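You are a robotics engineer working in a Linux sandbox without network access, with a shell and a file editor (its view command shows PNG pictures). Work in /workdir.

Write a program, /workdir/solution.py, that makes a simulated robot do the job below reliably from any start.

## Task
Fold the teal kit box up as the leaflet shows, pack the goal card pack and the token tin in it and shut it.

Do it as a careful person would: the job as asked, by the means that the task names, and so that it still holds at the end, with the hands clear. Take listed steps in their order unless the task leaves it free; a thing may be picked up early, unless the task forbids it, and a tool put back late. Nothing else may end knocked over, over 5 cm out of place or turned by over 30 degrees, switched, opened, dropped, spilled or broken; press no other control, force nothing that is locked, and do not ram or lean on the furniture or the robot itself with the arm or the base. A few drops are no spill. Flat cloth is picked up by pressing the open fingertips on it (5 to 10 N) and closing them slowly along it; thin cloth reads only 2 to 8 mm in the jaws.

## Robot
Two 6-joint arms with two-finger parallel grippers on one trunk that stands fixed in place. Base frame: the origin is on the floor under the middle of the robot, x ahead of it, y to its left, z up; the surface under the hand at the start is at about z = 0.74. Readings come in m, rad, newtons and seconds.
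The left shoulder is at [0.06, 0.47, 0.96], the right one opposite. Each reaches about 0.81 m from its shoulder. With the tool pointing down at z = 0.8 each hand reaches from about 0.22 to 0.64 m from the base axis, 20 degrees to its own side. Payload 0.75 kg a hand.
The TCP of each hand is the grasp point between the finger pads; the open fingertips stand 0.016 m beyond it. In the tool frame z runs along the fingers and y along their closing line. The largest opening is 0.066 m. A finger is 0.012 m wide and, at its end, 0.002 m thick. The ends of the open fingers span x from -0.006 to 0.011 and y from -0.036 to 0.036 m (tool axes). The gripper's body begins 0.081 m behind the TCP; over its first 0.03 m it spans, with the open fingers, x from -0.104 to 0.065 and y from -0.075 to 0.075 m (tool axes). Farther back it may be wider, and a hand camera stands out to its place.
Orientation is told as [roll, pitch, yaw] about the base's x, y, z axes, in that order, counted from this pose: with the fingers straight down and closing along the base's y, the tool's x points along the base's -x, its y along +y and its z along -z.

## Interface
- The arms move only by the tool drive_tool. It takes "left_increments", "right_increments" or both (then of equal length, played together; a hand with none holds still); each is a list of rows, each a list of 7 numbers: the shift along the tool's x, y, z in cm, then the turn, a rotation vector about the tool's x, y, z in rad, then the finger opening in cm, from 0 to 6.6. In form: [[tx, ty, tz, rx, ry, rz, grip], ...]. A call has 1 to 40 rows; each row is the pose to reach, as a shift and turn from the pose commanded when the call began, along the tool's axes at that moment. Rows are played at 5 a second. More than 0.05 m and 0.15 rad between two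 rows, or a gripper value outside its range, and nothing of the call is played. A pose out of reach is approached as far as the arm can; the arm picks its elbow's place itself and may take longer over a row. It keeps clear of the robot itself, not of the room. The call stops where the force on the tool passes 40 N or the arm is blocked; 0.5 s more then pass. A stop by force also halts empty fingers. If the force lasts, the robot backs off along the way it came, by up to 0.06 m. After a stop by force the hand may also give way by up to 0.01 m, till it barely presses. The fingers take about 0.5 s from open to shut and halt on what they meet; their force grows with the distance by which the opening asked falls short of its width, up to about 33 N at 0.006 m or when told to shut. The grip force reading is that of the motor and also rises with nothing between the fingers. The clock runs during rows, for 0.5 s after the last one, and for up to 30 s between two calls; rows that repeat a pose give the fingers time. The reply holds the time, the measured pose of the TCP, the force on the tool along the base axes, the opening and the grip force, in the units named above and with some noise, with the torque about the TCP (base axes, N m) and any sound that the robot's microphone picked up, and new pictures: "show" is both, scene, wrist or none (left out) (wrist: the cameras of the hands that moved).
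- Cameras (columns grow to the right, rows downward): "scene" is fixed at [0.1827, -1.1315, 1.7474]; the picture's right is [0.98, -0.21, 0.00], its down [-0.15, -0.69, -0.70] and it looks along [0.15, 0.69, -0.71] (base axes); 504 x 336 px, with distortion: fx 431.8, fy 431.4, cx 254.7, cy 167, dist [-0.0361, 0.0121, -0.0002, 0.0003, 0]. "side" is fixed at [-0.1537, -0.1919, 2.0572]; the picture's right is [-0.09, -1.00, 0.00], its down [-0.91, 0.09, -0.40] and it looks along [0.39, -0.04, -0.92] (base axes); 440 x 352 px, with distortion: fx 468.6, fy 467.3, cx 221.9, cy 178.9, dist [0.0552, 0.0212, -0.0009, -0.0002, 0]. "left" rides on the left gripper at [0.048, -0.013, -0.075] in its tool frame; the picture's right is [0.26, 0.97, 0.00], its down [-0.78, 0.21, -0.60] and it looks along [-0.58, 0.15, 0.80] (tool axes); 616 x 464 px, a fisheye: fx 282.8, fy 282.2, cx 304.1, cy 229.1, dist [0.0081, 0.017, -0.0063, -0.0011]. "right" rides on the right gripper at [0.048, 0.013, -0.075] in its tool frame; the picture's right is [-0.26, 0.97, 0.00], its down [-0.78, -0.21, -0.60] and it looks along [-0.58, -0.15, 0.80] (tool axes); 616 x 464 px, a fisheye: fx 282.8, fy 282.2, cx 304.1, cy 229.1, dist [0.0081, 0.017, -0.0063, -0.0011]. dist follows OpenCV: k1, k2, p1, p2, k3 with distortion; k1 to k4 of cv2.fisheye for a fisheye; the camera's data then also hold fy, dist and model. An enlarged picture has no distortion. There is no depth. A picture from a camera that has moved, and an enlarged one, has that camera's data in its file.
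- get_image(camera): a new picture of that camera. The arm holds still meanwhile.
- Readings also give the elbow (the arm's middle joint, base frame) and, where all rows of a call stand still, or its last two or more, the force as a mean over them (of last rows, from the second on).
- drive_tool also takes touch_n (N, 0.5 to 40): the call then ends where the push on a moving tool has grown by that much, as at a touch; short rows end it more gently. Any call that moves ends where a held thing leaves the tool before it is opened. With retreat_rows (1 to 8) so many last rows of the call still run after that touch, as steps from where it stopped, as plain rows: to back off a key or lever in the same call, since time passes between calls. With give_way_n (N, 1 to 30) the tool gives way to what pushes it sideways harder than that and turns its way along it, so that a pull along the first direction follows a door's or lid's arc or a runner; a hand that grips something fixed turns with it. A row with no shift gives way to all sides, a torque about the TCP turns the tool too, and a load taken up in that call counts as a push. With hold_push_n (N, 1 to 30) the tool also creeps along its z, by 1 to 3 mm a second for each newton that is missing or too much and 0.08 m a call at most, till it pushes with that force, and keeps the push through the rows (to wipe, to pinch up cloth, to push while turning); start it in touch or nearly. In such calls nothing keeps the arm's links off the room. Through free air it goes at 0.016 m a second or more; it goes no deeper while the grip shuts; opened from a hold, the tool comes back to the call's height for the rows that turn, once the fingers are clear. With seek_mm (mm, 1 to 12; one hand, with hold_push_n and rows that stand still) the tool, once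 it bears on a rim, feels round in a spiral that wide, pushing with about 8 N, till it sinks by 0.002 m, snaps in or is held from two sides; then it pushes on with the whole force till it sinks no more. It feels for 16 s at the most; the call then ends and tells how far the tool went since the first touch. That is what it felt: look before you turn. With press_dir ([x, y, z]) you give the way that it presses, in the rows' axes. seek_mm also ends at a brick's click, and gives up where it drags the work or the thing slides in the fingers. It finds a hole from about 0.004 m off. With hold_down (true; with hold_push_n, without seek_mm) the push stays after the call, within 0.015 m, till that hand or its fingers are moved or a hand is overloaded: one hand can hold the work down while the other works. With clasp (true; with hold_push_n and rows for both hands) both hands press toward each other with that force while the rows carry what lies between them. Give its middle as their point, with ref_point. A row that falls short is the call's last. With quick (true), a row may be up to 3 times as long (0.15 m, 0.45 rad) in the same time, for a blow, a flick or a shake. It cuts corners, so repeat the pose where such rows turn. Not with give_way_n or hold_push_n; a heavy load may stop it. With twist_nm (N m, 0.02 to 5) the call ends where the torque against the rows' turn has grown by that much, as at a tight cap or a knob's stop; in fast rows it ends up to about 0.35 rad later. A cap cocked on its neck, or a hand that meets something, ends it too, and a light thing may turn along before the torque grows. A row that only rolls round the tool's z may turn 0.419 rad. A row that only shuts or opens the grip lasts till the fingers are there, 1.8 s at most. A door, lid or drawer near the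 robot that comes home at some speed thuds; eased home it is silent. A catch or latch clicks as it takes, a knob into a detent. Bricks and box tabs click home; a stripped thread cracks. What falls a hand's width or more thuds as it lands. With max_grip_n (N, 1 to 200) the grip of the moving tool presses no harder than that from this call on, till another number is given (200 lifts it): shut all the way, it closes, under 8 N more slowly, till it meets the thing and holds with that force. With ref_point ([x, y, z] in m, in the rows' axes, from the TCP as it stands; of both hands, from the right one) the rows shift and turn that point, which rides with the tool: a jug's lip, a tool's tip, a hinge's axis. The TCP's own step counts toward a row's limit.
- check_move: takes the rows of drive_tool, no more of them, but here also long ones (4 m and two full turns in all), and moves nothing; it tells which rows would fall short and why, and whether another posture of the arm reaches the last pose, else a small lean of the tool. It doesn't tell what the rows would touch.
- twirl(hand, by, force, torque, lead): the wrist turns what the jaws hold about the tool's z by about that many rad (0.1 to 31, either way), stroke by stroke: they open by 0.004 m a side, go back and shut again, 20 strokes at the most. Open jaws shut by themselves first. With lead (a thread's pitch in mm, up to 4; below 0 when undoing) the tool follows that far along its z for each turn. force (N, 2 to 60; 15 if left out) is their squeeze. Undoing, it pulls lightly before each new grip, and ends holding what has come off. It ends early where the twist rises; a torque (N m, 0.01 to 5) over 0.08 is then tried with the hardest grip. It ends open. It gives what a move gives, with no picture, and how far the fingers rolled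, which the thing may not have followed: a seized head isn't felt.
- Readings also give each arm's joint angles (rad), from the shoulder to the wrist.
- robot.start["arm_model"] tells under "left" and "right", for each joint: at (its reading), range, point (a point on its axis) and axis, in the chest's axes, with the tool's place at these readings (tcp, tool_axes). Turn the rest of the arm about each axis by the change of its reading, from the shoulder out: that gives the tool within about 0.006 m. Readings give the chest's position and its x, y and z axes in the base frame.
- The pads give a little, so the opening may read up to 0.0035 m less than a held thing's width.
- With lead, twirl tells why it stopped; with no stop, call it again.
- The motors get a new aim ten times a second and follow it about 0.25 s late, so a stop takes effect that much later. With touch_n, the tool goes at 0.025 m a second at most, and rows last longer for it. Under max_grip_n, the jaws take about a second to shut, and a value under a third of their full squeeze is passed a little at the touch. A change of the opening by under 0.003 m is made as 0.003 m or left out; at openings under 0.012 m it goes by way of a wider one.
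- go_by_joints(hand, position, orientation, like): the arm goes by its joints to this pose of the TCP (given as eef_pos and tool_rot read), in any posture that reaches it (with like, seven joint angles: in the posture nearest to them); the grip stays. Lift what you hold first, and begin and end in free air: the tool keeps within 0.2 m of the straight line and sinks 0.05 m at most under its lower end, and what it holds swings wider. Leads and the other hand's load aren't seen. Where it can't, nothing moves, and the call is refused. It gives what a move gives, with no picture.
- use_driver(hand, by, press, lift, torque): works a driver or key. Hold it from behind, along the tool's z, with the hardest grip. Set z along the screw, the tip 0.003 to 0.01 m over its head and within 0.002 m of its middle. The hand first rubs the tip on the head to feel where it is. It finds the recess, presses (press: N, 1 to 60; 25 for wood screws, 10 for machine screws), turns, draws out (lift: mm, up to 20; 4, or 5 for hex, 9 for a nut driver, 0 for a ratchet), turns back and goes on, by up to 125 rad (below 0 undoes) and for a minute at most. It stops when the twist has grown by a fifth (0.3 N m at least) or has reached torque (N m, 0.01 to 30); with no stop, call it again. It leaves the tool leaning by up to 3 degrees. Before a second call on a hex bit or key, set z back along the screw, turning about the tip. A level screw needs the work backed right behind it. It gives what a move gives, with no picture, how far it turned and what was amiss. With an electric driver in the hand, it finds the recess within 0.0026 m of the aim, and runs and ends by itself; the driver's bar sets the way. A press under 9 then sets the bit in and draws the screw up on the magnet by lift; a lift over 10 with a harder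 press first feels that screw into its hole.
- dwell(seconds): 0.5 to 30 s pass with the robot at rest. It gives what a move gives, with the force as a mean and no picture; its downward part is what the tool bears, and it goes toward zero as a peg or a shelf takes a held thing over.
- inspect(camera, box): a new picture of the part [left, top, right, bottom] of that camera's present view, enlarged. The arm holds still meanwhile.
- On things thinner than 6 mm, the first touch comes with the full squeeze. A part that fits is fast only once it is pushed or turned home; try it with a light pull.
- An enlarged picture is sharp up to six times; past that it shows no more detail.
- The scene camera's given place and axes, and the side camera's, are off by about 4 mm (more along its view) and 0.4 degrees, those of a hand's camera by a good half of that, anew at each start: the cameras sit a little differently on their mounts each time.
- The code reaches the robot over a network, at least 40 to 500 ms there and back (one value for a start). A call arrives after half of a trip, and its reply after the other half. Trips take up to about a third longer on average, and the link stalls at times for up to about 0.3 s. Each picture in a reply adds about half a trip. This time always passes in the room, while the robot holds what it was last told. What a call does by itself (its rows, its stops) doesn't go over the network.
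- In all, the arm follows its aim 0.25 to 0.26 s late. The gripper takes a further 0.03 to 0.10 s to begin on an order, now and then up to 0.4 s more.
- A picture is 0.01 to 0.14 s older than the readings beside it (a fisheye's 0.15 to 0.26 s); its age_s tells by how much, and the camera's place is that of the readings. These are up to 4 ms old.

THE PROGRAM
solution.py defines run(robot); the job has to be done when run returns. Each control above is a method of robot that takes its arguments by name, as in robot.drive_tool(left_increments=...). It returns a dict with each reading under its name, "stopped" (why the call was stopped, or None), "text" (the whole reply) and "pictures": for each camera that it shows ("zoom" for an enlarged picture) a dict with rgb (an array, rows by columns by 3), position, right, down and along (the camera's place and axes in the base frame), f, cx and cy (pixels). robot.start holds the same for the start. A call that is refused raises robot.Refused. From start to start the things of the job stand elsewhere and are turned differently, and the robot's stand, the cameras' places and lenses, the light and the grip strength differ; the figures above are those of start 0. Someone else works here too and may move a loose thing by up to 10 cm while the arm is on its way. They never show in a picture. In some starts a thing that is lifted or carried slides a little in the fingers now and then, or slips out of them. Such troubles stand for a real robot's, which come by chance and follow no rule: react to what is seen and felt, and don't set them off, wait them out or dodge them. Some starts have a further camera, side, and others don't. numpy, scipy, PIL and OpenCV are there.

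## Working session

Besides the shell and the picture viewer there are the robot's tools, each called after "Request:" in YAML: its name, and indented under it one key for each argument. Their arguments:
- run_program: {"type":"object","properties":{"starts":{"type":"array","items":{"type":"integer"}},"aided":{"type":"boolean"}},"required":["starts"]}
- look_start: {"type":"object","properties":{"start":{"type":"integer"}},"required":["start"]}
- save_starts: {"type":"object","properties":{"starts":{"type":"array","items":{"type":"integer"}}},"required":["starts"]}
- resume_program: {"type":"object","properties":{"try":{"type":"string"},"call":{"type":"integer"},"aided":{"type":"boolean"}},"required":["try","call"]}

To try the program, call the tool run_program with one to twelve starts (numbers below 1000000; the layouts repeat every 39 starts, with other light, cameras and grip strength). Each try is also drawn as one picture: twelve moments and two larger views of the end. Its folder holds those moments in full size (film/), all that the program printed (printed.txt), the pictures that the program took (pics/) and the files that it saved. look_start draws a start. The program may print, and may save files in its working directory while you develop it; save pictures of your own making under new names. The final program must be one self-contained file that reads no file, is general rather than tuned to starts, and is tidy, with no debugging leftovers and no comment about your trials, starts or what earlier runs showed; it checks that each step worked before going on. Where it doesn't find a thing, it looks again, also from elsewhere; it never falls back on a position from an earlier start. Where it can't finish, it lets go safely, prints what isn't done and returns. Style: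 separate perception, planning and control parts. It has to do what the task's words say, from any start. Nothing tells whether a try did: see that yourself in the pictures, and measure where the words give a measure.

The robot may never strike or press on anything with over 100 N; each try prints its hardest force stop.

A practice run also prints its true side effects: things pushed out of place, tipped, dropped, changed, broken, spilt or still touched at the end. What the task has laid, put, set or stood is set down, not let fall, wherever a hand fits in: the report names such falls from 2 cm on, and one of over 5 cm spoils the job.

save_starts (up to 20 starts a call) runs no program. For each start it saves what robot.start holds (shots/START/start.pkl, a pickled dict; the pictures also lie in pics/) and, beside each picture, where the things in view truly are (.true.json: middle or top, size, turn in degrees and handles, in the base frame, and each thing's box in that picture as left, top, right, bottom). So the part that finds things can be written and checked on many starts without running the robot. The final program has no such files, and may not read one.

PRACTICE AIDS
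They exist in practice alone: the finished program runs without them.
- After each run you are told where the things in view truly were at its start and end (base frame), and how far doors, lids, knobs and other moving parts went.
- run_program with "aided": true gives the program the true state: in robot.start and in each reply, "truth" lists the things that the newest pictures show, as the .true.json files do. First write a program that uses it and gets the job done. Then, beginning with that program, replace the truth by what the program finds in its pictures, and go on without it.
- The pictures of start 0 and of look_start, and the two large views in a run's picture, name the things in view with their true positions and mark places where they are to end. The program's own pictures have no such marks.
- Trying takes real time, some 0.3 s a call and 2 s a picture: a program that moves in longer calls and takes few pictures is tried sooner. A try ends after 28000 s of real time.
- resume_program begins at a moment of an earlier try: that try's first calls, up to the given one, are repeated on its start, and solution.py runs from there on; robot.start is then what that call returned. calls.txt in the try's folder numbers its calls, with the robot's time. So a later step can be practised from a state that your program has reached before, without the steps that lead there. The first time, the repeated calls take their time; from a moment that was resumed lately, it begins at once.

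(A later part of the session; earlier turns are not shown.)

Request:
run_program:
  starts: [30,31,32,33,34,35,36,37,38,1016]

```text
start 30: the program ran to its end; ended at 1174 s after 422 calls; force stops 0; side effects: none; picture: runs/115_start30/film.png
truly, at the start (base frame, m): teal kit box middle [0.302, -0.034, 0.741], turned 3.0 degrees; goal card pack middle [0.523, 0.239, 0.749], turned -179.0 degrees; teal kit box inside top [0.302, -0.032, 0.743], turned 3.0 degrees; token tin middle [0.542, 0.063, 0.749], turned -19.0 degrees; teal kit box front wall middle [0.307, -0.127, 0.741], turned to -0.0 degrees (shut 90.0, open 0.0); teal kit box right side middle [0.408, -0.028, 0.741], turned to 0.0 degrees (shut 90.0, open 0.0); teal kit box right front ear middle [0.413, -0.123, 0.741], turned to -0.0 degrees (shut 90.0, open 0.0); teal kit box wall top middle [0.309, -0.152, 0.741], turned to -0.0 degrees (shut 90.0, open 0.0); teal kit box inner wall middle [0.31, -0.177, 0.741], turned to 0.0 degrees (shut 90.0, open 0.0); teal kit box back wall middle [0.297, 0.059, 0.741], turned to -0.0 degrees (shut 90.0, open 0.0); teal kit box right back ear middle [0.402, 0.064, 0.741], turned to 0.0 degrees (shut 90.0, open 0.0); teal kit box left side middle [0.197, -0.04, 0.741], turned to 0.0 degrees (shut 90.0, open 0.0); teal kit box left front ear middle [0.202, -0.135, 0.741], turned to -0.0 degrees (shut 90.0, open 0.0); teal kit box left back ear middle [0.192, 0.052, 0.741], turned to 0.0 degrees (shut 90.0, open 0.0); teal kit box right lid wing middle [0.387, 0.155, 0.741], turned to 0.0 degrees (shut 90.0, open 0.0); teal kit box lid flap middle [0.287, 0.23, 0.741], turned to 0.0 degrees (shut 90.0, open 0.0)
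truly, at the end (base frame, m): teal kit box middle [0.301, 0.042, 0.741], turned 0.0 degrees; goal card pack middle [0.325, 0.041, 0.752], turned 180.0 degrees; teal kit box inside top [0.301, 0.044, 0.743], turned 0.0 degrees; token tin middle [0.26, 0.039, 0.752], turned -170.0 degrees; teal kit box wall top middle [0.301, -0.027, 0.785], turned to 83.1 degrees (shut 90.0, open 0.0); teal kit box right front ear middle [0.358, -0.026, 0.763], turned to 89.5 degrees (shut 90.0, open 0.0); teal kit box front wall middle [0.301, -0.03, 0.763], turned to 89.4 degrees (shut 90.0, open 0.0); teal kit box inner wall middle [0.301, -0.023, 0.764], turned to 95.8 degrees (shut 90.0, open 0.0); teal kit box lid flap middle [0.301, -0.018, 0.761], turned to 84.0 degrees (shut 90.0, open 0.0); teal kit box back wall middle [0.301, 0.115, 0.763], turned to 87.3 degrees (shut 90.0, open 0.0); teal kit box lid middle [0.301, 0.049, 0.781], turned to 95.5 degrees (shut 90.0, open 0.0); teal kit box right back ear middle [0.36, 0.111, 0.763], turned to 89.4 degrees (shut 90.0, open 0.0); teal kit box left front ear middle [0.244, -0.027, 0.763], turned to 89.5 degrees (shut 90.0, open 0.0); teal kit box right lid wing middle [0.38, 0.047, 0.765], turned to 91.8 degrees (shut 90.0, open 0.0); teal kit box right side middle [0.385, 0.042, 0.763], turned to 89.7 degrees (shut 90.0, open 0.0); teal kit box left back ear middle [0.241, 0.11, 0.763], turned to 89.5 degrees (shut 90.0, open 0.0)
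truly, parts that move: teal kit box front wall turns from 90 (shut) to 0 (open) degrees: -0 at the start, -2.5 to 92.9 on the way, 89.4 at the end; teal kit box right side turns from 90 (shut) to 0 (open) degrees: 0 at the start, 0 to 142.9 on the way, 89.7 at the end; teal kit box right front ear turns from 90 (shut) to 0 (open) degrees: -0 at the start, -20.4 to 150.3 on the way, 89.5 at the end; teal kit box wall top turns from 90 (shut) to 0 (open) degrees: -0 at the start, -0.1 to 84.2 on the way, 83.1 at the end; teal kit box inner wall turns from 90 (shut) to 0 (open) degrees: 0 at the start, 0 to 124.7 on the way, 95.8 at the end; teal kit box back wall turns from 90 (shut) to 0 (open) degrees: -0 at the start, -2.5 to 90.6 on the way, 87.3 at the end; teal kit box right back ear turns from 90 (shut) to 0 (open) degrees: 0 at the start, -20.3 to 160.9 on the way, 89.4 at the end; teal kit box left side turns from 90 (shut) to 0 (open) degrees: 0 at the start, 0 to 145.4 on the way, 89.7 at the end
The box is folded, packed and shut.

start 31: the program ran to its end; ended at 1339 s after 437 calls; force stops 0; side effects: none; picture: runs/115_start31/film.png
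truly, at the start (base frame, m): teal kit box middle [0.298, 0.087, 0.741], turned -5.0 degrees; goal card pack middle [0.55, 0.005, 0.749], turned -122.0 degrees; teal kit box inside top [0.298, 0.088, 0.743], turned -5.0 degrees; token tin middle [0.545, 0.141, 0.749], turned -78.0 degrees; teal kit box inner wall middle [0.285, -0.055, 0.741], turned to 0.0 degrees (shut 90.0, open 0.0); teal kit box wall top middle [0.288, -0.031, 0.741], turned to -0.0 degrees (shut 90.0, open 0.0); teal kit box right front ear middle [0.395, -0.018, 0.741], turned to -0.0 degrees (shut 90.0, open 0.0); teal kit box front wall middle [0.29, -0.006, 0.741], turned to -0.0 degrees (shut 90.0, open 0.0); teal kit box lid middle [0.314, 0.267, 0.741], turned to -0.0 degrees (shut 90.0, open 0.0); teal kit box right lid wing middle [0.41, 0.262, 0.741], turned to 0.0 degrees (shut 90.0, open 0.0); teal kit box lid flap middle [0.322, 0.35, 0.741], turned to 0.0 degrees (shut 90.0, open 0.0); teal kit box right side middle [0.403, 0.077, 0.741], turned to 0.0 degrees (shut 90.0, open 0.0); teal kit box left front ear middle [0.185, 0.001, 0.741], turned to -0.0 degrees (shut 90.0, open 0.0); teal kit box back wall middle [0.306, 0.18, 0.741], turned to -0.0 degrees (shut 90.0, open 0.0); teal kit box right back ear middle [0.411, 0.17, 0.741], turned to 0.0 degrees (shut 90.0, open 0.0); teal kit box left lid wing middle [0.219, 0.279, 0.741], turned to 0.0 degrees (shut 90.0, open 0.0)
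truly, at the end (base frame, m): teal kit box middle [0.307, 0.039, 0.741], turned 0.0 degrees; goal card pack middle [0.343, 0.04, 0.752], turned 179.0 degrees; teal kit box inside top [0.307, 0.041, 0.743], turned 0.0 degrees; token tin middle [0.269, 0.037, 0.752], turned 71.0 degrees; teal kit box wall top middle [0.307, -0.029, 0.785], turned to 80.7 degrees (shut 90.0, open 0.0); teal kit box right front ear middle [0.364, -0.03, 0.763], turned to 89.5 degrees (shut 90.0, open 0.0); teal kit box front wall middle [0.307, -0.033, 0.763], turned to 89.4 degrees (shut 90.0, open 0.0); teal kit box inner wall middle [0.307, -0.026, 0.764], turned to 98.2 degrees (shut 90.0, open 0.0); teal kit box lid flap middle [0.307, -0.021, 0.762], turned to 84.4 degrees (shut 90.0, open 0.0); teal kit box right back ear middle [0.368, 0.107, 0.763], turned to 89.3 degrees (shut 90.0, open 0.0); teal kit box back wall middle [0.308, 0.112, 0.763], turned to 87.2 degrees (shut 90.0, open 0.0); teal kit box lid middle [0.307, 0.046, 0.782], turned to 95.2 degrees (shut 90.0, open 0.0); teal kit box right lid wing middle [0.386, 0.044, 0.765], turned to 91.7 degrees (shut 90.0, open 0.0); teal kit box right side middle [0.392, 0.039, 0.763], turned to 89.7 degrees (shut 90.0, open 0.0); teal kit box left back ear middle [0.248, 0.108, 0.763], turned to 89.3 degrees (shut 90.0, open 0.0); teal kit box left lid wing middle [0.228, 0.045, 0.765], turned to 90.9 degrees (shut 90.0, open 0.0)
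truly, parts that move: teal kit box inner wall turns from 90 (shut) to 0 (open) degrees: 0 at the start, 0 to 125.4 on the way, 98.2 at the end; teal kit box wall top turns from 90 (shut) to 0 (open) degrees: -0 at the start, -0.2 to 80.9 on the way, 80.7 at the end; teal kit box right front ear turns from 90 (shut) to 0 (open) degrees: -0 at the start, -21 to 151.9 on the way, 89.5 at the end; teal kit box front wall turns from 90 (shut) to 0 (open) degrees: -0 at the start, -2.8 to 91.3 on the way, 89.4 at the end; teal kit box lid turns from 90 (shut) to 0 (open) degrees: -0 at the start, -0 to 95.2 on the way, 95.2 at the end; teal kit box right lid wing turns from 90 (shut) to 0 (open) degrees: 0 at the start, 0 to 172 on the way, 91.7 at the end; teal kit box lid flap turns from 90 (shut) to 0 (open) degrees: 0 at the start, 0 to 128 on the way, 84.4 at the end; teal kit box right side turns from 90 (shut) to 0 (open) degrees: 0 at the start, 0 to 144.4 on the way, 89.7 at the end
Trying again: the box isn't held down
Trying again: the goal card pack may have moved
The box is folded, packed and shut.

start 32: the program ran to its end; ended at 1239 s after 434 calls; force stops 0; side effects: none; picture: runs/115_start32/film.png
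truly, at the start (base frame, m): teal kit box middle [0.301, -0.095, 0.741], turned 12.0 degrees; goal card pack middle [0.507, -0.001, 0.749], turned 36.0 degrees; teal kit box inside top [0.301, -0.094, 0.743], turned 12.0 degrees; token tin middle [0.502, 0.115, 0.749], turned -68.0 degrees; teal kit box front wall middle [0.321, -0.186, 0.741], turned to -0.0 degrees (shut 90.0, open 0.0); teal kit box wall top middle [0.326, -0.211, 0.741], turned to -0.0 degrees (shut 90.0, open 0.0); teal kit box inner wall middle [0.332, -0.235, 0.741], turned to 0.0 degrees (shut 90.0, open 0.0); teal kit box right front ear middle [0.425, -0.166, 0.741], turned to -0.0 degrees (shut 90.0, open 0.0); teal kit box right side middle [0.405, -0.073, 0.741], turned to 0.0 degrees (shut 90.0, open 0.0); teal kit box left front ear middle [0.218, -0.211, 0.741], turned to -0.0 degrees (shut 90.0, open 0.0); teal kit box left side middle [0.198, -0.118, 0.741], turned to 0.0 degrees (shut 90.0, open 0.0); teal kit box back wall middle [0.282, -0.004, 0.741], turned to -0.0 degrees (shut 90.0, open 0.0); teal kit box right back ear middle [0.385, 0.018, 0.741], turned to 0.0 degrees (shut 90.0, open 0.0); teal kit box left back ear middle [0.179, -0.027, 0.741], turned to 0.0 degrees (shut 90.0, open 0.0); teal kit box lid middle [0.263, 0.082, 0.741], turned to 0.0 degrees (shut 90.0, open 0.0); teal kit box right lid wing middle [0.356, 0.105, 0.741], turned to 0.0 degrees (shut 90.0, open 0.0)
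truly, at the end (base frame, m): teal kit box middle [0.304, 0.045, 0.741], turned -1.0 degrees; goal card pack middle [0.33, 0.042, 0.752], turned -1.0 degrees; teal kit box inside top [0.304, 0.047, 0.743], turned -1.0 degrees; token tin middle [0.269, 0.048, 0.752], turned 112.0 degrees; teal kit box wall top middle [0.303, -0.023, 0.785], turned to 83.1 degrees (shut 90.0, open 0.0); teal kit box right front ear middle [0.36, -0.024, 0.763], turned to 89.5 degrees (shut 90.0, open 0.0); teal kit box front wall middle [0.303, -0.026, 0.763], turned to 89.4 degrees (shut 90.0, open 0.0); teal kit box inner wall middle [0.303, -0.019, 0.764], turned to 95.9 degrees (shut 90.0, open 0.0); teal kit box lid flap middle [0.303, -0.015, 0.761], turned to 85.1 degrees (shut 90.0, open 0.0); teal kit box back wall middle [0.305, 0.118, 0.763], turned to 88.0 degrees (shut 90.0, open 0.0); teal kit box right back ear middle [0.365, 0.112, 0.763], turned to 90.5 degrees (shut 90.0, open 0.0); teal kit box lid middle [0.304, 0.052, 0.781], turned to 94.6 degrees (shut 90.0, open 0.0); teal kit box left front ear middle [0.246, -0.022, 0.763], turned to 89.5 degrees (shut 90.0, open 0.0); teal kit box right lid wing middle [0.384, 0.048, 0.765], turned to 87.5 degrees (shut 90.0, open 0.0); teal kit box right side middle [0.388, 0.044, 0.763], turned to 89.6 degrees (shut 90.0, open 0.0); teal kit box left back ear middle [0.245, 0.114, 0.763], turned to 90.5 degrees (shut 90.0, open 0.0)
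truly, parts that move: teal kit box front wall turns from 90 (shut) to 0 (open) degrees: -0 at the start, -3.2 to 92.2 on the way, 89.4 at the end; teal kit box wall top turns from 90 (shut) to 0 (open) degrees: -0 at the start, -0.1 to 84 on the way, 83.1 at the end; teal kit box inner wall turns from 90 (shut) to 0 (open) degrees: 0 at the start, 0 to 124.2 on the way, 95.9 at the end; teal kit box right front ear turns from 90 (shut) to 0 (open) degrees: -0 at the start, -21.8 to 146.7 on the way, 89.5 at the end; teal kit box right side turns from 90 (shut) to 0 (open) degrees: 0 at the start, 0 to 145.2 on the way, 89.6 at the end; teal kit box left front ear turns from 90 (shut) to 0 (open) degrees: -0 at the start, -16.9 to 147.5 on the way, 89.5 at the end; teal kit box left side turns from 90 (shut) to 0 (open) degrees: 0 at the start, 0 to 144.7 on the way, 89.6 at the end; teal kit box back wall turns from 90 (shut) to 0 (open) degrees: -0 at the start, -2.3 to 90.6 on the way, 88 at the end
The box is folded, packed and shut.

start 33: the program ran to its end; ended at 1117 s after 391 calls; force stops 0; side effects: none; picture: runs/115_start33/film.png
truly, at the start (base frame, m): teal kit box middle [0.354, -0.05, 0.741], turned -6.0 degrees; goal card pack middle [0.578, -0.116, 0.749], turned -153.0 degrees; teal kit box inside top [0.354, -0.048, 0.743], turned -6.0 degrees; token tin middle [0.578, 0.146, 0.749], turned 43.0 degrees; teal kit box front wall middle [0.344, -0.143, 0.741], turned to -0.0 degrees (shut 90.0, open 0.0); teal kit box wall top middle [0.341, -0.167, 0.741], turned to -0.0 degrees (shut 90.0, open 0.0); teal kit box inner wall middle [0.339, -0.192, 0.741], turned to 0.0 degrees (shut 90.0, open 0.0); teal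 kit box left front ear middle [0.239, -0.133, 0.741], turned to -0.0 degrees (shut 90.0, open 0.0); teal kit box left side middle [0.249, -0.039, 0.741], turned to 0.0 degrees (shut 90.0, open 0.0); teal kit box right front ear middle [0.449, -0.156, 0.741], turned to -0.0 degrees (shut 90.0, open 0.0); teal kit box right side middle [0.459, -0.061, 0.741], turned to 0.0 degrees (shut 90.0, open 0.0); teal kit box back wall middle [0.364, 0.043, 0.741], turned to -0.0 degrees (shut 90.0, open 0.0); teal kit box left back ear middle [0.259, 0.054, 0.741], turned to 0.0 degrees (shut 90.0, open 0.0); teal kit box right back ear middle [0.469, 0.031, 0.741], turned to 0.0 degrees (shut 90.0, open 0.0); teal kit box lid middle [0.374, 0.13, 0.741], turned to 0.0 degrees (shut 90.0, open 0.0); teal kit box left lid wing middle [0.279, 0.143, 0.741], turned to 0.0 degrees (shut 90.0, open 0.0)
truly, at the end (base frame, m): teal kit box middle [0.303, 0.04, 0.741], turned -1.0 degrees; goal card pack middle [0.33, 0.037, 0.752], turned 179.0 degrees; teal kit box inside top [0.303, 0.042, 0.743], turned -1.0 degrees; token tin middle [0.261, 0.04, 0.752], turned -108.0 degrees; teal kit box wall top middle [0.302, -0.028, 0.785], turned to 80.7 degrees (shut 90.0, open 0.0); teal kit box right front ear middle [0.359, -0.029, 0.763], turned to 89.5 degrees (shut 90.0, open 0.0); teal kit box front wall middle [0.302, -0.032, 0.763], turned to 89.4 degrees (shut 90.0, open 0.0); teal kit box inner wall middle [0.302, -0.025, 0.764], turned to 98.2 degrees (shut 90.0, open 0.0); teal kit box lid flap middle [0.302, -0.02, 0.763], turned to 85.1 degrees (shut 90.0, open 0.0); teal kit box back wall middle [0.304, 0.113, 0.763], turned to 87.2 degrees (shut 90.0, open 0.0); teal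 kit box right back ear middle [0.363, 0.108, 0.763], turned to 89.3 degrees (shut 90.0, open 0.0); teal kit box lid middle [0.303, 0.047, 0.783], turned to 94.5 degrees (shut 90.0, open 0.0); teal kit box left front ear middle [0.245, -0.027, 0.763], turned to 89.5 degrees (shut 90.0, open 0.0); teal kit box right lid wing middle [0.382, 0.044, 0.766], turned to 89.1 degrees (shut 90.0, open 0.0); teal kit box left back ear middle [0.244, 0.11, 0.763], turned to 89.3 degrees (shut 90.0, open 0.0); teal kit box right side middle [0.387, 0.039, 0.763], turned to 89.6 degrees (shut 90.0, open 0.0)
truly, parts that move: teal kit box front wall turns from 90 (shut) to 0 (open) degrees: -0 at the start, -2.1 to 92 on the way, 89.4 at the end; teal kit box wall top turns from 90 (shut) to 0 (open) degrees: -0 at the start, -0 to 81 on the way, 80.7 at the end; teal kit box inner wall turns from 90 (shut) to 0 (open) degrees: 0 at the start, 0 to 124.5 on the way, 98.2 at the end; teal kit box left front ear turns from 90 (shut) to 0 (open) degrees: -0 at the start, -16.2 to 145.6 on the way, 89.5 at the end; teal kit box left side turns from 90 (shut) to 0 (open) degrees: 0 at the start, 0 to 144.1 on the way, 89.6 at the end; teal kit box right front ear turns from 90 (shut) to 0 (open) degrees: -0 at the start, -16 to 150.9 on the way, 89.5 at the end; teal kit box right side turns from 90 (shut) to 0 (open) degrees: 0 at the start, 0 to 141.8 on the way, 89.6 at the end; teal kit box back wall turns from 90 (shut) to 0 (open) degrees: -0 at the start, -1.6 to 91.7 on the way, 87.2 at the end
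The box is folded, packed and shut.

start 34: the program ran to its end; ended at 1202 s after 422 calls; force stops 1, the hardest at 40 N; side effects: none; picture: runs/115_start34/film.png
truly, at the start (base frame, m): teal kit box middle [0.307, 0.071, 0.741], turned -16.0 degrees; goal card pack middle [0.555, 0.165, 0.749], turned -83.0 degrees; teal kit box inside top [0.308, 0.073, 0.743], turned -16.0 degrees; token tin middle [0.557, -0.022, 0.749], turned -42.0 degrees; teal kit box right front ear middle [0.383, -0.05, 0.741], turned to -0.0 degrees (shut 90.0, open 0.0); teal kit box front wall middle [0.282, -0.019, 0.741], turned to -0.0 degrees (shut 90.0, open 0.0); teal kit box wall top middle [0.275, -0.043, 0.741], turned to -0.0 degrees (shut 90.0, open 0.0); teal kit box inner wall middle [0.269, -0.066, 0.741], turned to 0.0 degrees (shut 90.0, open 0.0); teal kit box right side middle [0.409, 0.042, 0.741], turned to 0.0 degrees (shut 90.0, open 0.0); teal kit box lid flap middle [0.38, 0.326, 0.741], turned to 0.0 degrees (shut 90.0, open 0.0); teal kit box left front ear middle [0.18, 0.008, 0.741], turned to -0.0 degrees (shut 90.0, open 0.0); teal kit box right lid wing middle [0.45, 0.222, 0.741], turned to 0.0 degrees (shut 90.0, open 0.0); teal kit box right back ear middle [0.434, 0.131, 0.741], turned to 0.0 degrees (shut 90.0, open 0.0); teal kit box lid middle [0.357, 0.245, 0.741], turned to 0.0 degrees (shut 90.0, open 0.0); teal kit box left side middle [0.206, 0.1, 0.741], turned to 0.0 degrees (shut 90.0, open 0.0); teal kit box back wall middle [0.333, 0.161, 0.741], turned to -0.0 degrees (shut 90.0, open 0.0)
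truly, at the end (base frame, m): teal kit box middle [0.309, 0.038, 0.741], turned 0.0 degrees; goal card pack middle [0.334, 0.037, 0.752], turned -180.0 degrees; teal kit box inside top [0.309, 0.04, 0.743], turned 0.0 degrees; teal kit box wall top middle [0.309, -0.03, 0.785], turned to 83.0 degrees (shut 90.0, open 0.0); teal kit box right front ear middle [0.366, -0.03, 0.763], turned to 89.5 degrees (shut 90.0, open 0.0); teal kit box front wall middle [0.309, -0.034, 0.763], turned to 89.4 degrees (shut 90.0, open 0.0); teal kit box inner wall middle [0.309, -0.027, 0.764], turned to 95.9 degrees (shut 90.0, open 0.0); teal kit box lid flap middle [0.309, -0.022, 0.761], turned to 84.0 degrees (shut 90.0, open 0.0); teal kit box lid middle [0.309, 0.045, 0.781], turned to 95.6 degrees (shut 90.0, open 0.0); teal kit box right back ear middle [0.368, 0.107, 0.763], turned to 89.3 degrees (shut 90.0, open 0.0); teal kit box back wall middle [0.308, 0.111, 0.763], turned to 87.3 degrees (shut 90.0, open 0.0); teal kit box right side middle [0.393, 0.039, 0.763], turned to 89.7 degrees (shut 90.0, open 0.0); teal kit box right lid wing middle [0.389, 0.044, 0.765], turned to 88.2 degrees (shut 90.0, open 0.0); teal kit box left back ear middle [0.249, 0.106, 0.763], turned to 89.5 degrees (shut 90.0, open 0.0); teal kit box left lid wing middle [0.229, 0.043, 0.765], turned to 88.4 degrees (shut 90.0, open 0.0); teal kit box left side middle [0.225, 0.038, 0.763], turned to 89.7 degrees (shut 90.0, open 0.0)
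truly, parts that move: teal kit box right front ear turns from 90 (shut) to 0 (open) degrees: -0 at the start, -19.5 to 149.1 on the way, 89.5 at the end; teal kit box front wall turns from 90 (shut) to 0 (open) degrees: -0 at the start, -3.1 to 92.1 on the way, 89.4 at the end; teal kit box wall top turns from 90 (shut) to 0 (open) degrees: -0 at the start, -0.1 to 84.1 on the way, 83 at the end; teal kit box inner wall turns from 90 (shut) to 0 (open) degrees: 0 at the start, 0 to 124.6 on the way, 95.9 at the end; teal kit box right side turns from 90 (shut) to 0 (open) degrees: 0 at the start, 0 to 143.9 on the way, 89.7 at the end; teal kit box lid flap turns from 90 (shut) to 0 (open) degrees: 0 at the start, 0 to 129 on the way, 84 at the end; teal kit box left front ear turns from 90 (shut) to 0 (open) degrees: -0 at the start, -15.3 to 149.9 on the way, 89.5 at the end; teal kit box right lid wing turns from 90 (shut) to 0 (open) degrees: 0 at the start, 0 to 172 on the way, 88.2 at the end
Trying again: stopped in row 1 (left hand): the force on the tool passed its limit at 40 N (the readings are from after the stop); the commanded pose is now the measured one
The box is folded, packed and shut.

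start 35: the program ran to its end; ended at 1169 s after 416 calls; force stops 0; side effects: none; picture: runs/115_start35/film.png
truly, at the start (base frame, m): teal kit box middle [0.292, 0.024, 0.741], turned -14.0 degrees; goal card pack middle [0.497, 0.12, 0.749], turned 166.0 degrees; teal kit box inside top [0.293, 0.025, 0.743], turned -14.0 degrees; token tin middle [0.585, -0.075, 0.749], turned -140.0 degrees; teal kit box right front ear middle [0.372, -0.094, 0.741], turned to -0.0 degrees (shut 90.0, open 0.0); teal kit box back wall middle [0.314, 0.114, 0.741], turned to -0.0 degrees (shut 90.0, open 0.0); teal kit box wall top middle [0.264, -0.091, 0.741], turned to -0.0 degrees (shut 90.0, open 0.0); teal kit box front wall middle [0.27, -0.067, 0.741], turned to -0.0 degrees (shut 90.0, open 0.0); teal kit box inner wall middle [0.258, -0.115, 0.741], turned to 0.0 degrees (shut 90.0, open 0.0); teal kit box lid middle [0.335, 0.2, 0.741], turned to -0.0 degrees (shut 90.0, open 0.0); teal kit box right side middle [0.395, -0.001, 0.741], turned to 0.0 degrees (shut 90.0, open 0.0); teal kit box left back ear middle [0.212, 0.139, 0.741], turned to 0.0 degrees (shut 90.0, open 0.0); teal kit box right back ear middle [0.416, 0.089, 0.741], turned to 0.0 degrees (shut 90.0, open 0.0); teal kit box left lid wing middle [0.243, 0.225, 0.741], turned to 0.0 degrees (shut 90.0, open 0.0); teal kit box right lid wing middle [0.429, 0.18, 0.741], turned to 0.0 degrees (shut 90.0, open 0.0); teal kit box lid flap middle [0.355, 0.281, 0.741], turned to 0.0 degrees (shut 90.0, open 0.0)
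truly, at the end (base frame, m): teal kit box middle [0.304, 0.037, 0.741], turned -1.0 degrees; goal card pack middle [0.331, 0.036, 0.752], turned -179.0 degrees; teal kit box inside top [0.304, 0.038, 0.743], turned -1.0 degrees; token tin middle [0.266, 0.038, 0.752], turned 130.0 degrees; teal kit box wall top middle [0.303, -0.032, 0.785], turned to 80.4 degrees (shut 90.0, open 0.0); teal kit box right front ear middle [0.36, -0.032, 0.763], turned to 89.5 degrees (shut 90.0, open 0.0); teal kit box front wall middle [0.303, -0.035, 0.763], turned to 89.4 degrees (shut 90.0, open 0.0); teal kit box inner wall middle [0.303, -0.028, 0.764], turned to 98.5 degrees (shut 90.0, open 0.0); teal kit box lid flap middle [0.303, -0.023, 0.761], turned to 84.2 degrees (shut 90.0, open 0.0); teal kit box right back ear middle [0.364, 0.104, 0.763], turned to 89.4 degrees (shut 90.0, open 0.0); teal kit box back wall middle [0.305, 0.109, 0.763], turned to 87.3 degrees (shut 90.0, open 0.0); teal kit box lid middle [0.304, 0.044, 0.781], turned to 95.4 degrees (shut 90.0, open 0.0); teal kit box right lid wing middle [0.384, 0.041, 0.765], turned to 89.2 degrees (shut 90.0, open 0.0); teal kit box right side middle [0.388, 0.036, 0.763], turned to 89.7 degrees (shut 90.0, open 0.0); teal kit box left back ear middle [0.245, 0.106, 0.763], turned to 89.5 degrees (shut 90.0, open 0.0); teal kit box left lid wing middle [0.225, 0.043, 0.765], turned to 93.7 degrees (shut 90.0, open 0.0)
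truly, parts that move: teal kit box right front ear turns from 90 (shut) to 0 (open) degrees: -0 at the start, -22.5 to 148 on the way, 89.5 at the end; teal kit box back wall turns from 90 (shut) to 0 (open) degrees: -0 at the start, -2.4 to 90.6 on the way, 87.3 at the end; teal kit box wall top turns from 90 (shut) to 0 (open) degrees: -0 at the start, -0.2 to 80.6 on the way, 80.4 at the end; teal kit box front wall turns from 90 (shut) to 0 (open) degrees: -0 at the start, -3.1 to 92.6 on the way, 89.4 at the end; teal kit box inner wall turns from 90 (shut) to 0 (open) degrees: 0 at the start, 0 to 123.6 on the way, 98.5 at the end; teal kit box lid turns from 90 (shut) to 0 (open) degrees: -0 at the start, -0 to 95.4 on the way, 95.4 at the end; teal kit box right side turns from 90 (shut) to 0 (open) degrees: 0 at the start, 0 to 145.5 on the way, 89.7 at the end; teal kit box left back ear turns from 90 (shut) to 0 (open) degrees: 0 at the start, -22.6 to 159.4 on the way, 89.5 at the end
The box is folded, packed and shut.

start 36: the program ran to its end; ended at 1024 s after 383 calls; force stops 0; side effects: none; picture: runs/115_start36/film.png
truly, at the start (base frame, m): teal kit box middle [0.33, -0.154, 0.741], turned -4.0 degrees; goal card pack middle [0.598, -0.143, 0.749], turned -128.0 degrees; teal kit box inside top [0.33, -0.152, 0.743], turned -4.0 degrees; token tin middle [0.556, 0.01, 0.749], turned -92.0 degrees; teal kit box right front ear middle [0.43, -0.256, 0.741], turned to -0.0 degrees (shut 90.0, open 0.0); teal kit box inner wall middle [0.321, -0.296, 0.741], turned to 0.0 degrees (shut 90.0, open 0.0); teal kit box wall top middle [0.323, -0.272, 0.741], turned to -0.0 degrees (shut 90.0, open 0.0); teal kit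 box front wall middle [0.324, -0.247, 0.741], turned to -0.0 degrees (shut 90.0, open 0.0); teal kit box right side middle [0.436, -0.16, 0.741], turned to 0.0 degrees (shut 90.0, open 0.0); box leaflet middle [0.57, -0.514, 0.873], turned -90.0 degrees; teal kit box left front ear middle [0.219, -0.243, 0.741], turned to -0.0 degrees (shut 90.0, open 0.0); teal kit box left side middle [0.225, -0.148, 0.741], turned to 0.0 degrees (shut 90.0, open 0.0); teal kit box right back ear middle [0.441, -0.068, 0.741], turned to 0.0 degrees (shut 90.0, open 0.0); teal kit box back wall middle [0.336, -0.061, 0.741], turned to -0.0 degrees (shut 90.0, open 0.0); teal kit box left back ear middle [0.231, -0.055, 0.741], turned to 0.0 degrees (shut 90.0, open 0.0); teal kit box right lid wing middle [0.437, 0.024, 0.741], turned to 0.0 degrees (shut 90.0, open 0.0)
truly, at the end (base frame, m): teal kit box middle [0.339, -0.027, 0.741], turned 0.0 degrees; goal card pack middle [0.364, -0.03, 0.752], turned -179.0 degrees; teal kit box inside top [0.339, -0.026, 0.743], turned 0.0 degrees; token tin middle [0.306, -0.029, 0.752], turned 147.0 degrees; teal kit box wall top middle [0.338, -0.096, 0.785], turned to 79.9 degrees (shut 90.0, open 0.0); teal kit box right front ear middle [0.395, -0.096, 0.763], turned to 89.5 degrees (shut 90.0, open 0.0); teal kit box front wall middle [0.338, -0.099, 0.763], turned to 89.4 degrees (shut 90.0, open 0.0); teal kit box inner wall middle [0.338, -0.092, 0.765], turned to 99.0 degrees (shut 90.0, open 0.0); teal kit box lid flap middle [0.338, -0.087, 0.762], turned to 84.5 degrees (shut 90.0, open 0.0); teal kit box right back ear middle [0.399, 0.041, 0.763], turned to 89.3 degrees (shut 90.0, open 0.0); teal kit box back wall middle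 [0.339, 0.045, 0.763], turned to 87.2 degrees (shut 90.0, open 0.0); teal kit box lid middle [0.339, -0.02, 0.782], turned to 95.1 degrees (shut 90.0, open 0.0); teal kit box left front ear middle [0.281, -0.095, 0.763], turned to 89.5 degrees (shut 90.0, open 0.0); teal kit box right lid wing middle [0.418, -0.023, 0.765], turned to 90.1 degrees (shut 90.0, open 0.0); teal kit box right side middle [0.423, -0.028, 0.763], turned to 89.6 degrees (shut 90.0, open 0.0); teal kit box left back ear middle [0.28, 0.042, 0.763], turned to 89.3 degrees (shut 90.0, open 0.0)
truly, parts that move: teal kit box right front ear turns from 90 (shut) to 0 (open) degrees: -0 at the start, -22.2 to 150.4 on the way, 89.5 at the end; teal kit box inner wall turns from 90 (shut) to 0 (open) degrees: 0 at the start, 0 to 124.8 on the way, 99 at the end; teal kit box wall top turns from 90 (shut) to 0 (open) degrees: -0 at the start, -0.2 to 80.1 on the way, 79.9 at the end; teal kit box front wall turns from 90 (shut) to 0 (open) degrees: -0 at the start, -2.5 to 93 on the way, 89.4 at the end; teal kit box right side turns from 90 (shut) to 0 (open) degrees: 0 at the start, 0 to 145.2 on the way, 89.6 at the end; teal kit box left front ear turns from 90 (shut) to 0 (open) degrees: -0 at the start, -16.2 to 147.5 on the way, 89.5 at the end; teal kit box left side turns from 90 (shut) to 0 (open) degrees: 0 at the start, 0 to 144.3 on the way, 89.6 at the end; teal kit box right back ear turns from 90 (shut) to 0 (open) degrees: 0 at the start, -25 to 161.3 on the way, 89.3 at the end
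The box is folded, packed and shut.

start 37: the program ran to its end; ended at 1288 s after 451 calls; force stops 3, the hardest at 40 N; side effects: none; picture: runs/115_start37/film.png
truly, at the start (base frame, m): teal kit box middle [0.339, 0.021, 0.741], turned 21.0 degrees; goal card pack middle [0.564, -0.055, 0.749], turned -102.0 degrees; teal kit box inside top [0.338, 0.022, 0.743], turned 21.0 degrees; token tin middle [0.577, 0.052, 0.749], turned -41.0 degrees; teal kit box left front ear middle [0.275, -0.106, 0.741], turned to -0.0 degrees (shut 90.0, open 0.0); teal kit box inner wall middle [0.391, -0.112, 0.741], turned to 0.0 degrees (shut 90.0, open 0.0); teal kit box right lid wing middle [0.361, 0.227, 0.741], turned to 0.0 degrees (shut 90.0, open 0.0); teal kit box wall top middle [0.382, -0.089, 0.741], turned to -0.0 degrees (shut 90.0, open 0.0); teal kit box right back ear middle [0.403, 0.145, 0.741], turned to 0.0 degrees (shut 90.0, open 0.0); teal kit box front wall middle [0.373, -0.066, 0.741], turned to -0.0 degrees (shut 90.0, open 0.0); teal kit box lid middle [0.273, 0.19, 0.741], turned to 0.0 degrees (shut 90.0, open 0.0); teal kit box back wall middle [0.305, 0.108, 0.741], turned to -0.0 degrees (shut 90.0, open 0.0); teal kit box left side middle [0.24, -0.018, 0.741], turned to 0.0 degrees (shut 90.0, open 0.0); teal kit box right side middle [0.437, 0.059, 0.741], turned to 0.0 degrees (shut 90.0, open 0.0); teal kit box lid flap middle [0.242, 0.267, 0.741], turned to 0.0 degrees (shut 90.0, open 0.0); teal kit box right front ear middle [0.472, -0.03, 0.741], turned to -0.0 degrees (shut 90.0, open 0.0)
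truly, at the end (base frame, m): teal kit box middle [0.303, 0.038, 0.741], turned 0.0 degrees; goal card pack middle [0.326, 0.033, 0.752], turned -179.0 degrees; teal kit box inside top [0.303, 0.04, 0.743], turned 0.0 degrees; token tin middle [0.261, 0.035, 0.752], turned -161.0 degrees; teal kit box wall top middle [0.303, -0.031, 0.785], turned to 83.2 degrees (shut 90.0, open 0.0); teal kit box right front ear middle [0.36, -0.031, 0.763], turned to 89.5 degrees (shut 90.0, open 0.0); teal kit box front wall middle [0.303, -0.034, 0.763], turned to 89.4 degrees (shut 90.0, open 0.0); teal kit box inner wall middle [0.303, -0.027, 0.764], turned to 95.8 degrees (shut 90.0, open 0.0); teal kit box lid flap middle [0.303, -0.022, 0.761], turned to 84.0 degrees (shut 90.0, open 0.0); teal kit box right back ear middle [0.362, 0.106, 0.763], turned to 89.3 degrees (shut 90.0, open 0.0); teal kit box back wall middle [0.303, 0.11, 0.763], turned to 87.3 degrees (shut 90.0, open 0.0); teal kit box lid middle [0.303, 0.045, 0.781], turned to 95.5 degrees (shut 90.0, open 0.0); teal kit box left front ear middle [0.246, -0.031, 0.763], turned to 89.5 degrees (shut 90.0, open 0.0); teal kit box right side middle [0.387, 0.038, 0.763], turned to 89.7 degrees (shut 90.0, open 0.0); teal kit box right lid wing middle [0.382, 0.043, 0.765], turned to 89.9 degrees (shut 90.0, open 0.0); teal kit box left back ear middle [0.243, 0.106, 0.763], turned to 89.3 degrees (shut 90.0, open 0.0)
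truly, parts that move: teal kit box left front ear turns from 90 (shut) to 0 (open) degrees: -0 at the start, -17.6 to 150.6 on the way, 89.5 at the end; teal kit box inner wall turns from 90 (shut) to 0 (open) degrees: 0 at the start, 0 to 124.1 on the way, 95.8 at the end; teal kit box right lid wing turns from 90 (shut) to 0 (open) degrees: 0 at the start, 0 to 171.4 on the way, 89.9 at the end; teal kit box wall top turns from 90 (shut) to 0 (open) degrees: -0 at the start, -0.1 to 83.4 on the way, 83.2 at the end; teal kit box right back ear turns from 90 (shut) to 0 (open) degrees: 0 at the start, -24.7 to 159.5 on the way, 89.3 at the end; teal kit box front wall turns from 90 (shut) to 0 (open) degrees: -0 at the start, -2.6 to 91.2 on the way, 89.4 at the end; teal kit box lid turns from 90 (shut) to 0 (open) degrees: 0 at the start, 0 to 95.5 on the way, 95.5 at the end; teal kit box back wall turns from 90 (shut) to 0 (open) degrees: -0 at the start, -2.4 to 91.6 on the way, 87.3 at the end
Trying again: stopped in row 3 (left hand): the force on the tool passed its limit at 40 N (the readings are from after the stop); the commanded pose is now the measured one
Trying again: stopped in row 2 (right hand): the force on the tool passed its limit at 40 N (the readings are from after the stop); the commanded pose is now the measured one
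Trying again: stopped in row 1 (left hand): the force on the tool passed its limit at 40 N (the readings are from after the stop); the commanded pose is now the measured one
The box is folded, packed and shut.

start 38: the program ran to its end; ended at 1159 s after 418 calls; force stops 0; side effects: none; picture: runs/115_start38/film.png
truly, at the start (base frame, m): teal kit box middle [0.274, -0.026, 0.741], turned -22.0 degrees; goal card pack middle [0.567, -0.133, 0.749], turned -131.0 degrees; teal kit box inside top [0.275, -0.025, 0.743], turned -22.0 degrees; token tin middle [0.554, -0.013, 0.749], turned -1.0 degrees; teal kit box right front ear middle [0.336, -0.154, 0.741], turned to -0.0 degrees (shut 90.0, open 0.0); teal kit box back wall middle [0.309, 0.06, 0.741], turned to -0.0 degrees (shut 90.0, open 0.0); teal kit box right side middle [0.372, -0.066, 0.741], turned to 0.0 degrees (shut 90.0, open 0.0); teal kit box left back ear middle [0.211, 0.099, 0.741], turned to 0.0 degrees (shut 90.0, open 0.0); teal kit box inner wall middle [0.221, -0.159, 0.741], turned to 0.0 degrees (shut 90.0, open 0.0); teal kit box wall top middle [0.23, -0.136, 0.741], turned to -0.0 degrees (shut 90.0, open 0.0); teal kit box lid middle [0.342, 0.142, 0.741], turned to -0.0 degrees (shut 90.0, open 0.0); teal kit box front wall middle [0.239, -0.113, 0.741], turned to -0.0 degrees (shut 90.0, open 0.0); teal kit box left lid wing middle [0.255, 0.18, 0.741], turned to 0.0 degrees (shut 90.0, open 0.0); teal kit box left side middle [0.176, 0.013, 0.741], turned to 0.0 degrees (shut 90.0, open 0.0); teal kit box right back ear middle [0.407, 0.02, 0.741], turned to 0.0 degrees (shut 90.0, open 0.0); box leaflet middle [0.523, -0.476, 0.873], turned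 -91.0 degrees
truly, at the end (base frame, m): teal kit box middle [0.307, 0.033, 0.741], turned 0.0 degrees; goal card pack middle [0.334, 0.032, 0.752], turned 178.0 degrees; teal kit box inside top [0.307, 0.035, 0.743], turned 0.0 degrees; token tin middle [0.27, 0.037, 0.752], turned -152.0 degrees; teal kit box wall top middle [0.307, -0.035, 0.785], turned to 80.2 degrees (shut 90.0, open 0.0); teal kit box front wall middle [0.307, -0.039, 0.763], turned to 89.4 degrees (shut 90.0, open 0.0); teal kit box inner wall middle [0.307, -0.032, 0.764], turned to 98.7 degrees (shut 90.0, open 0.0); teal kit box lid flap middle [0.307, -0.027, 0.761], turned to 84.0 degrees (shut 90.0, open 0.0); teal kit box back wall middle [0.307, 0.106, 0.763], turned to 87.2 degrees (shut 90.0, open 0.0); teal kit box right back ear middle [0.367, 0.102, 0.763], turned to 89.3 degrees (shut 90.0, open 0.0); teal kit box lid middle [0.307, 0.04, 0.781], turned to 95.6 degrees (shut 90.0, open 0.0); teal kit box right side middle [0.392, 0.033, 0.763], turned to 89.7 degrees (shut 90.0, open 0.0); teal kit box right lid wing middle [0.387, 0.038, 0.765], turned to 88.0 degrees (shut 90.0, open 0.0); teal kit box left back ear middle [0.248, 0.102, 0.763], turned to 89.5 degrees (shut 90.0, open 0.0); teal kit box left lid wing middle [0.227, 0.038, 0.765], turned to 88.4 degrees (shut 90.0, open 0.0); teal kit box left side middle [0.223, 0.033, 0.763], turned to 89.7 degrees (shut 90.0, open 0.0)
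truly, parts that move: teal kit box right front ear turns from 90 (shut) to 0 (open) degrees: -0 at the start, -20.3 to 150.6 on the way, 89.5 at the end; teal kit box back wall turns from 90 (shut) to 0 (open) degrees: -0 at the start, -1.7 to 90.6 on the way, 87.2 at the end; teal kit box right side turns from 90 (shut) to 0 (open) degrees: 0 at the start, 0 to 144.4 on the way, 89.7 at the end; teal kit box left back ear turns from 90 (shut) to 0 (open) degrees: 0 at the start, -19.9 to 161.1 on the way, 89.5 at the end; teal kit box inner wall turns from 90 (shut) to 0 (open) degrees: 0 at the start, 0 to 127 on the way, 98.7 at the end; teal kit box wall top turns from 90 (shut) to 0 (open) degrees: -0 at the start, -0.5 to 81.5 on the way, 80.2 at the end; teal kit box lid turns from 90 (shut) to 0 (open) degrees: -0 at the start, -0 to 95.6 on the way, 95.6 at the end; teal kit box front wall turns from 90 (shut) to 0 (open) degrees: -0 at the start, -3.3 to 92.8 on the way, 89.4 at the end
Trying again: the inner wall doesn't pass the ears
The box is folded, packed and shut.

start 1016: the program ran to its end; ended at 1122 s after 415 calls; force stops 0; side effects: none; picture: runs/115_start1016/film.png
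truly, at the start (base frame, m): teal kit box middle [0.32, 0.034, 0.741], turned -37.0 degrees; goal card pack middle [0.571, -0.126, 0.749], turned -87.0 degrees; teal kit box inside top [0.321, 0.035, 0.743], turned -37.0 degrees; token tin middle [0.547, -0.004, 0.749], turned -156.0 degrees; teal kit box left side middle [0.235, 0.098, 0.741], turned to 0.0 degrees (shut 90.0, open 0.0); teal kit box left back ear middle [0.291, 0.171, 0.741], turned to 0.0 degrees (shut 90.0, open 0.0); teal kit box right front ear middle [0.346, -0.106, 0.741], turned to -0.0 degrees (shut 90.0, open 0.0); teal kit box back wall middle [0.376, 0.108, 0.741], turned to -0.0 degrees (shut 90.0, open 0.0); teal kit box left front ear middle [0.178, 0.021, 0.741], turned to -0.0 degrees (shut 90.0, open 0.0); teal kit box front wall middle [0.263, -0.041, 0.741], turned to -0.0 degrees (shut 90.0, open 0.0); teal kit box inner wall middle [0.234, -0.08, 0.741], turned to 0.0 degrees (shut 90.0, open 0.0); teal kit box wall top middle [0.248, -0.06, 0.741], turned to -0.0 degrees (shut 90.0, open 0.0); teal kit box right side middle [0.404, -0.03, 0.741], turned to 0.0 degrees (shut 90.0, open 0.0); teal kit box left lid wing middle [0.354, 0.238, 0.741], turned to 0.0 degrees (shut 90.0, open 0.0); teal kit box lid middle [0.429, 0.179, 0.741], turned to -0.0 degrees (shut 90.0, open 0.0); teal kit box right back ear middle [0.459, 0.044, 0.741], turned to 0.0 degrees (shut 90.0, open 0.0)
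truly, at the end (base frame, m): teal kit box middle [0.307, 0.04, 0.741], turned -1.0 degrees; goal card pack middle [0.335, 0.042, 0.752], turned -1.0 degrees; teal kit box inside top [0.307, 0.041, 0.743], turned -1.0 degrees; token tin middle [0.271, 0.042, 0.752], turned 52.0 degrees; teal kit box wall top middle [0.306, -0.029, 0.785], turned to 84.9 degrees (shut 90.0, open 0.0); teal kit box right front ear middle [0.363, -0.029, 0.763], turned to 89.5 degrees (shut 90.0, open 0.0); teal kit box front wall middle [0.306, -0.032, 0.763], turned to 89.3 degrees (shut 90.0, open 0.0); teal kit box inner wall middle [0.306, -0.025, 0.764], turned to 94.1 degrees (shut 90.0, open 0.0); teal kit box lid flap middle [0.306, -0.021, 0.762], turned to 84.7 degrees (shut 90.0, open 0.0); teal kit box back wall middle [0.308, 0.112, 0.763], turned to 87.5 degrees (shut 90.0, open 0.0); teal kit box right back ear middle [0.368, 0.107, 0.763], turned to 89.3 degrees (shut 90.0, open 0.0); teal kit box lid middle [0.307, 0.047, 0.782], turned to 95.0 degrees (shut 90.0, open 0.0); teal kit box left back ear middle [0.248, 0.109, 0.763], turned to 89.7 degrees (shut 90.0, open 0.0); teal kit box right lid wing middle [0.387, 0.043, 0.765], turned to 87.7 degrees (shut 90.0, open 0.0); teal kit box right side middle [0.391, 0.039, 0.763], turned to 89.6 degrees (shut 90.0, open 0.0); teal kit box left lid wing middle [0.228, 0.046, 0.765], turned to 92.4 degrees (shut 90.0, open 0.0)
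truly, parts that move: teal kit box left side turns from 90 (shut) to 0 (open) degrees: 0 at the start, 0 to 144.9 on the way, 89.6 at the end; teal kit box left back ear turns from 90 (shut) to 0 (open) degrees: 0 at the start, -24 to 155.7 on the way, 89.7 at the end; teal kit box right front ear turns from 90 (shut) to 0 (open) degrees: -0 at the start, -20.9 to 145.6 on the way, 89.5 at the end; teal kit box back wall turns from 90 (shut) to 0 (open) degrees: -0 at the start, -1.7 to 90.6 on the way, 87.5 at the end; teal kit box left front ear turns from 90 (shut) to 0 (open) degrees: -0 at the start, -18.4 to 148.8 on the way, 89.5 at the end; teal kit box front wall turns from 90 (shut) to 0 (open) degrees: -0 at the start, -2 to 92.4 on the way, 89.3 at the end; teal kit box inner wall turns from 90 (shut) to 0 (open) degrees: 0 at the start, 0 to 124.6 on the way, 94.1 at the end; teal kit box wall top turns from 90 (shut) to 0 (open) degrees: -0 at the start, -0.1 to 86 on the way, 84.9 at the end
The box is folded, packed and shut.
```

```bash
cd /workdir && cmp solution.py runs/115_start30/solution.py && echo "solution = run 115"; for s in 34 37; do echo "== $s"; grep -n -B2 -A1 "dwell" runs/115_start$s/calls.txt | cut -c1-80; ls runs/115_start$s/film | tr '\n' ' '; ls runs/115_start$s/pics/*.png | wc -l; done; ls runs/115_start34/pics | tail -4; cat runs/115_start34/pics/$(ls runs/115_start34/pics | grep json | tail -1) | head -c 600
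```

```text
solution = run 115
== 34
60-60 174.8 s drive_tool
61-61 175.4 s drive_tool
62:62 176.6 s dwell
63-63 178.2 s drive_tool
00_0s.png 01_54s.png 02_98s.png 03_129s.png 04_190s.png 05_274s.png 06_387s.png 07_549s.png 08_757s.png 09_889s.png 10_1043s.png 11_1202s.png 232
== 37
60-60 180.3 s drive_tool
61-61 181.4 s drive_tool
62:62 182.7 s dwell
63-63 185.0 s drive_tool
--
126-126 353.2 s drive_tool
127-127 354.6 s drive_tool
128:128 355.8 s dwell
129-129 358.3 s drive_tool
--
378-378 1055.4 s drive_tool
379-379 1056.7 s drive_tool
380:380 1057.9 s dwell
381-381 1059.7 s drive_tool
00_0s.png 01_54s.png 02_101s.png 03_148s.png 04_209s.png 05_296s.png 06_465s.png 07_639s.png 08_836s.png 09_983s.png 10_1153s.png 11_1288s.png 246
476_left.json
476_left.png
476_right.json
476_right.png
{"position": [0.2799, -0.0556, 1.0389], "right": [0.224, 0.9724, 0.0656], "down": [0.6688, -0.2023, 0.7153], "along": [0.7089, -0.1165, -0.6957], "f": 282.8, "cx": 304.1, "cy": 229.1, "fy": 282.2, "dist": [0.0081, 0.017, -0.0063, -0.0011], "model": "fisheye", "age_s": 0.19}
```

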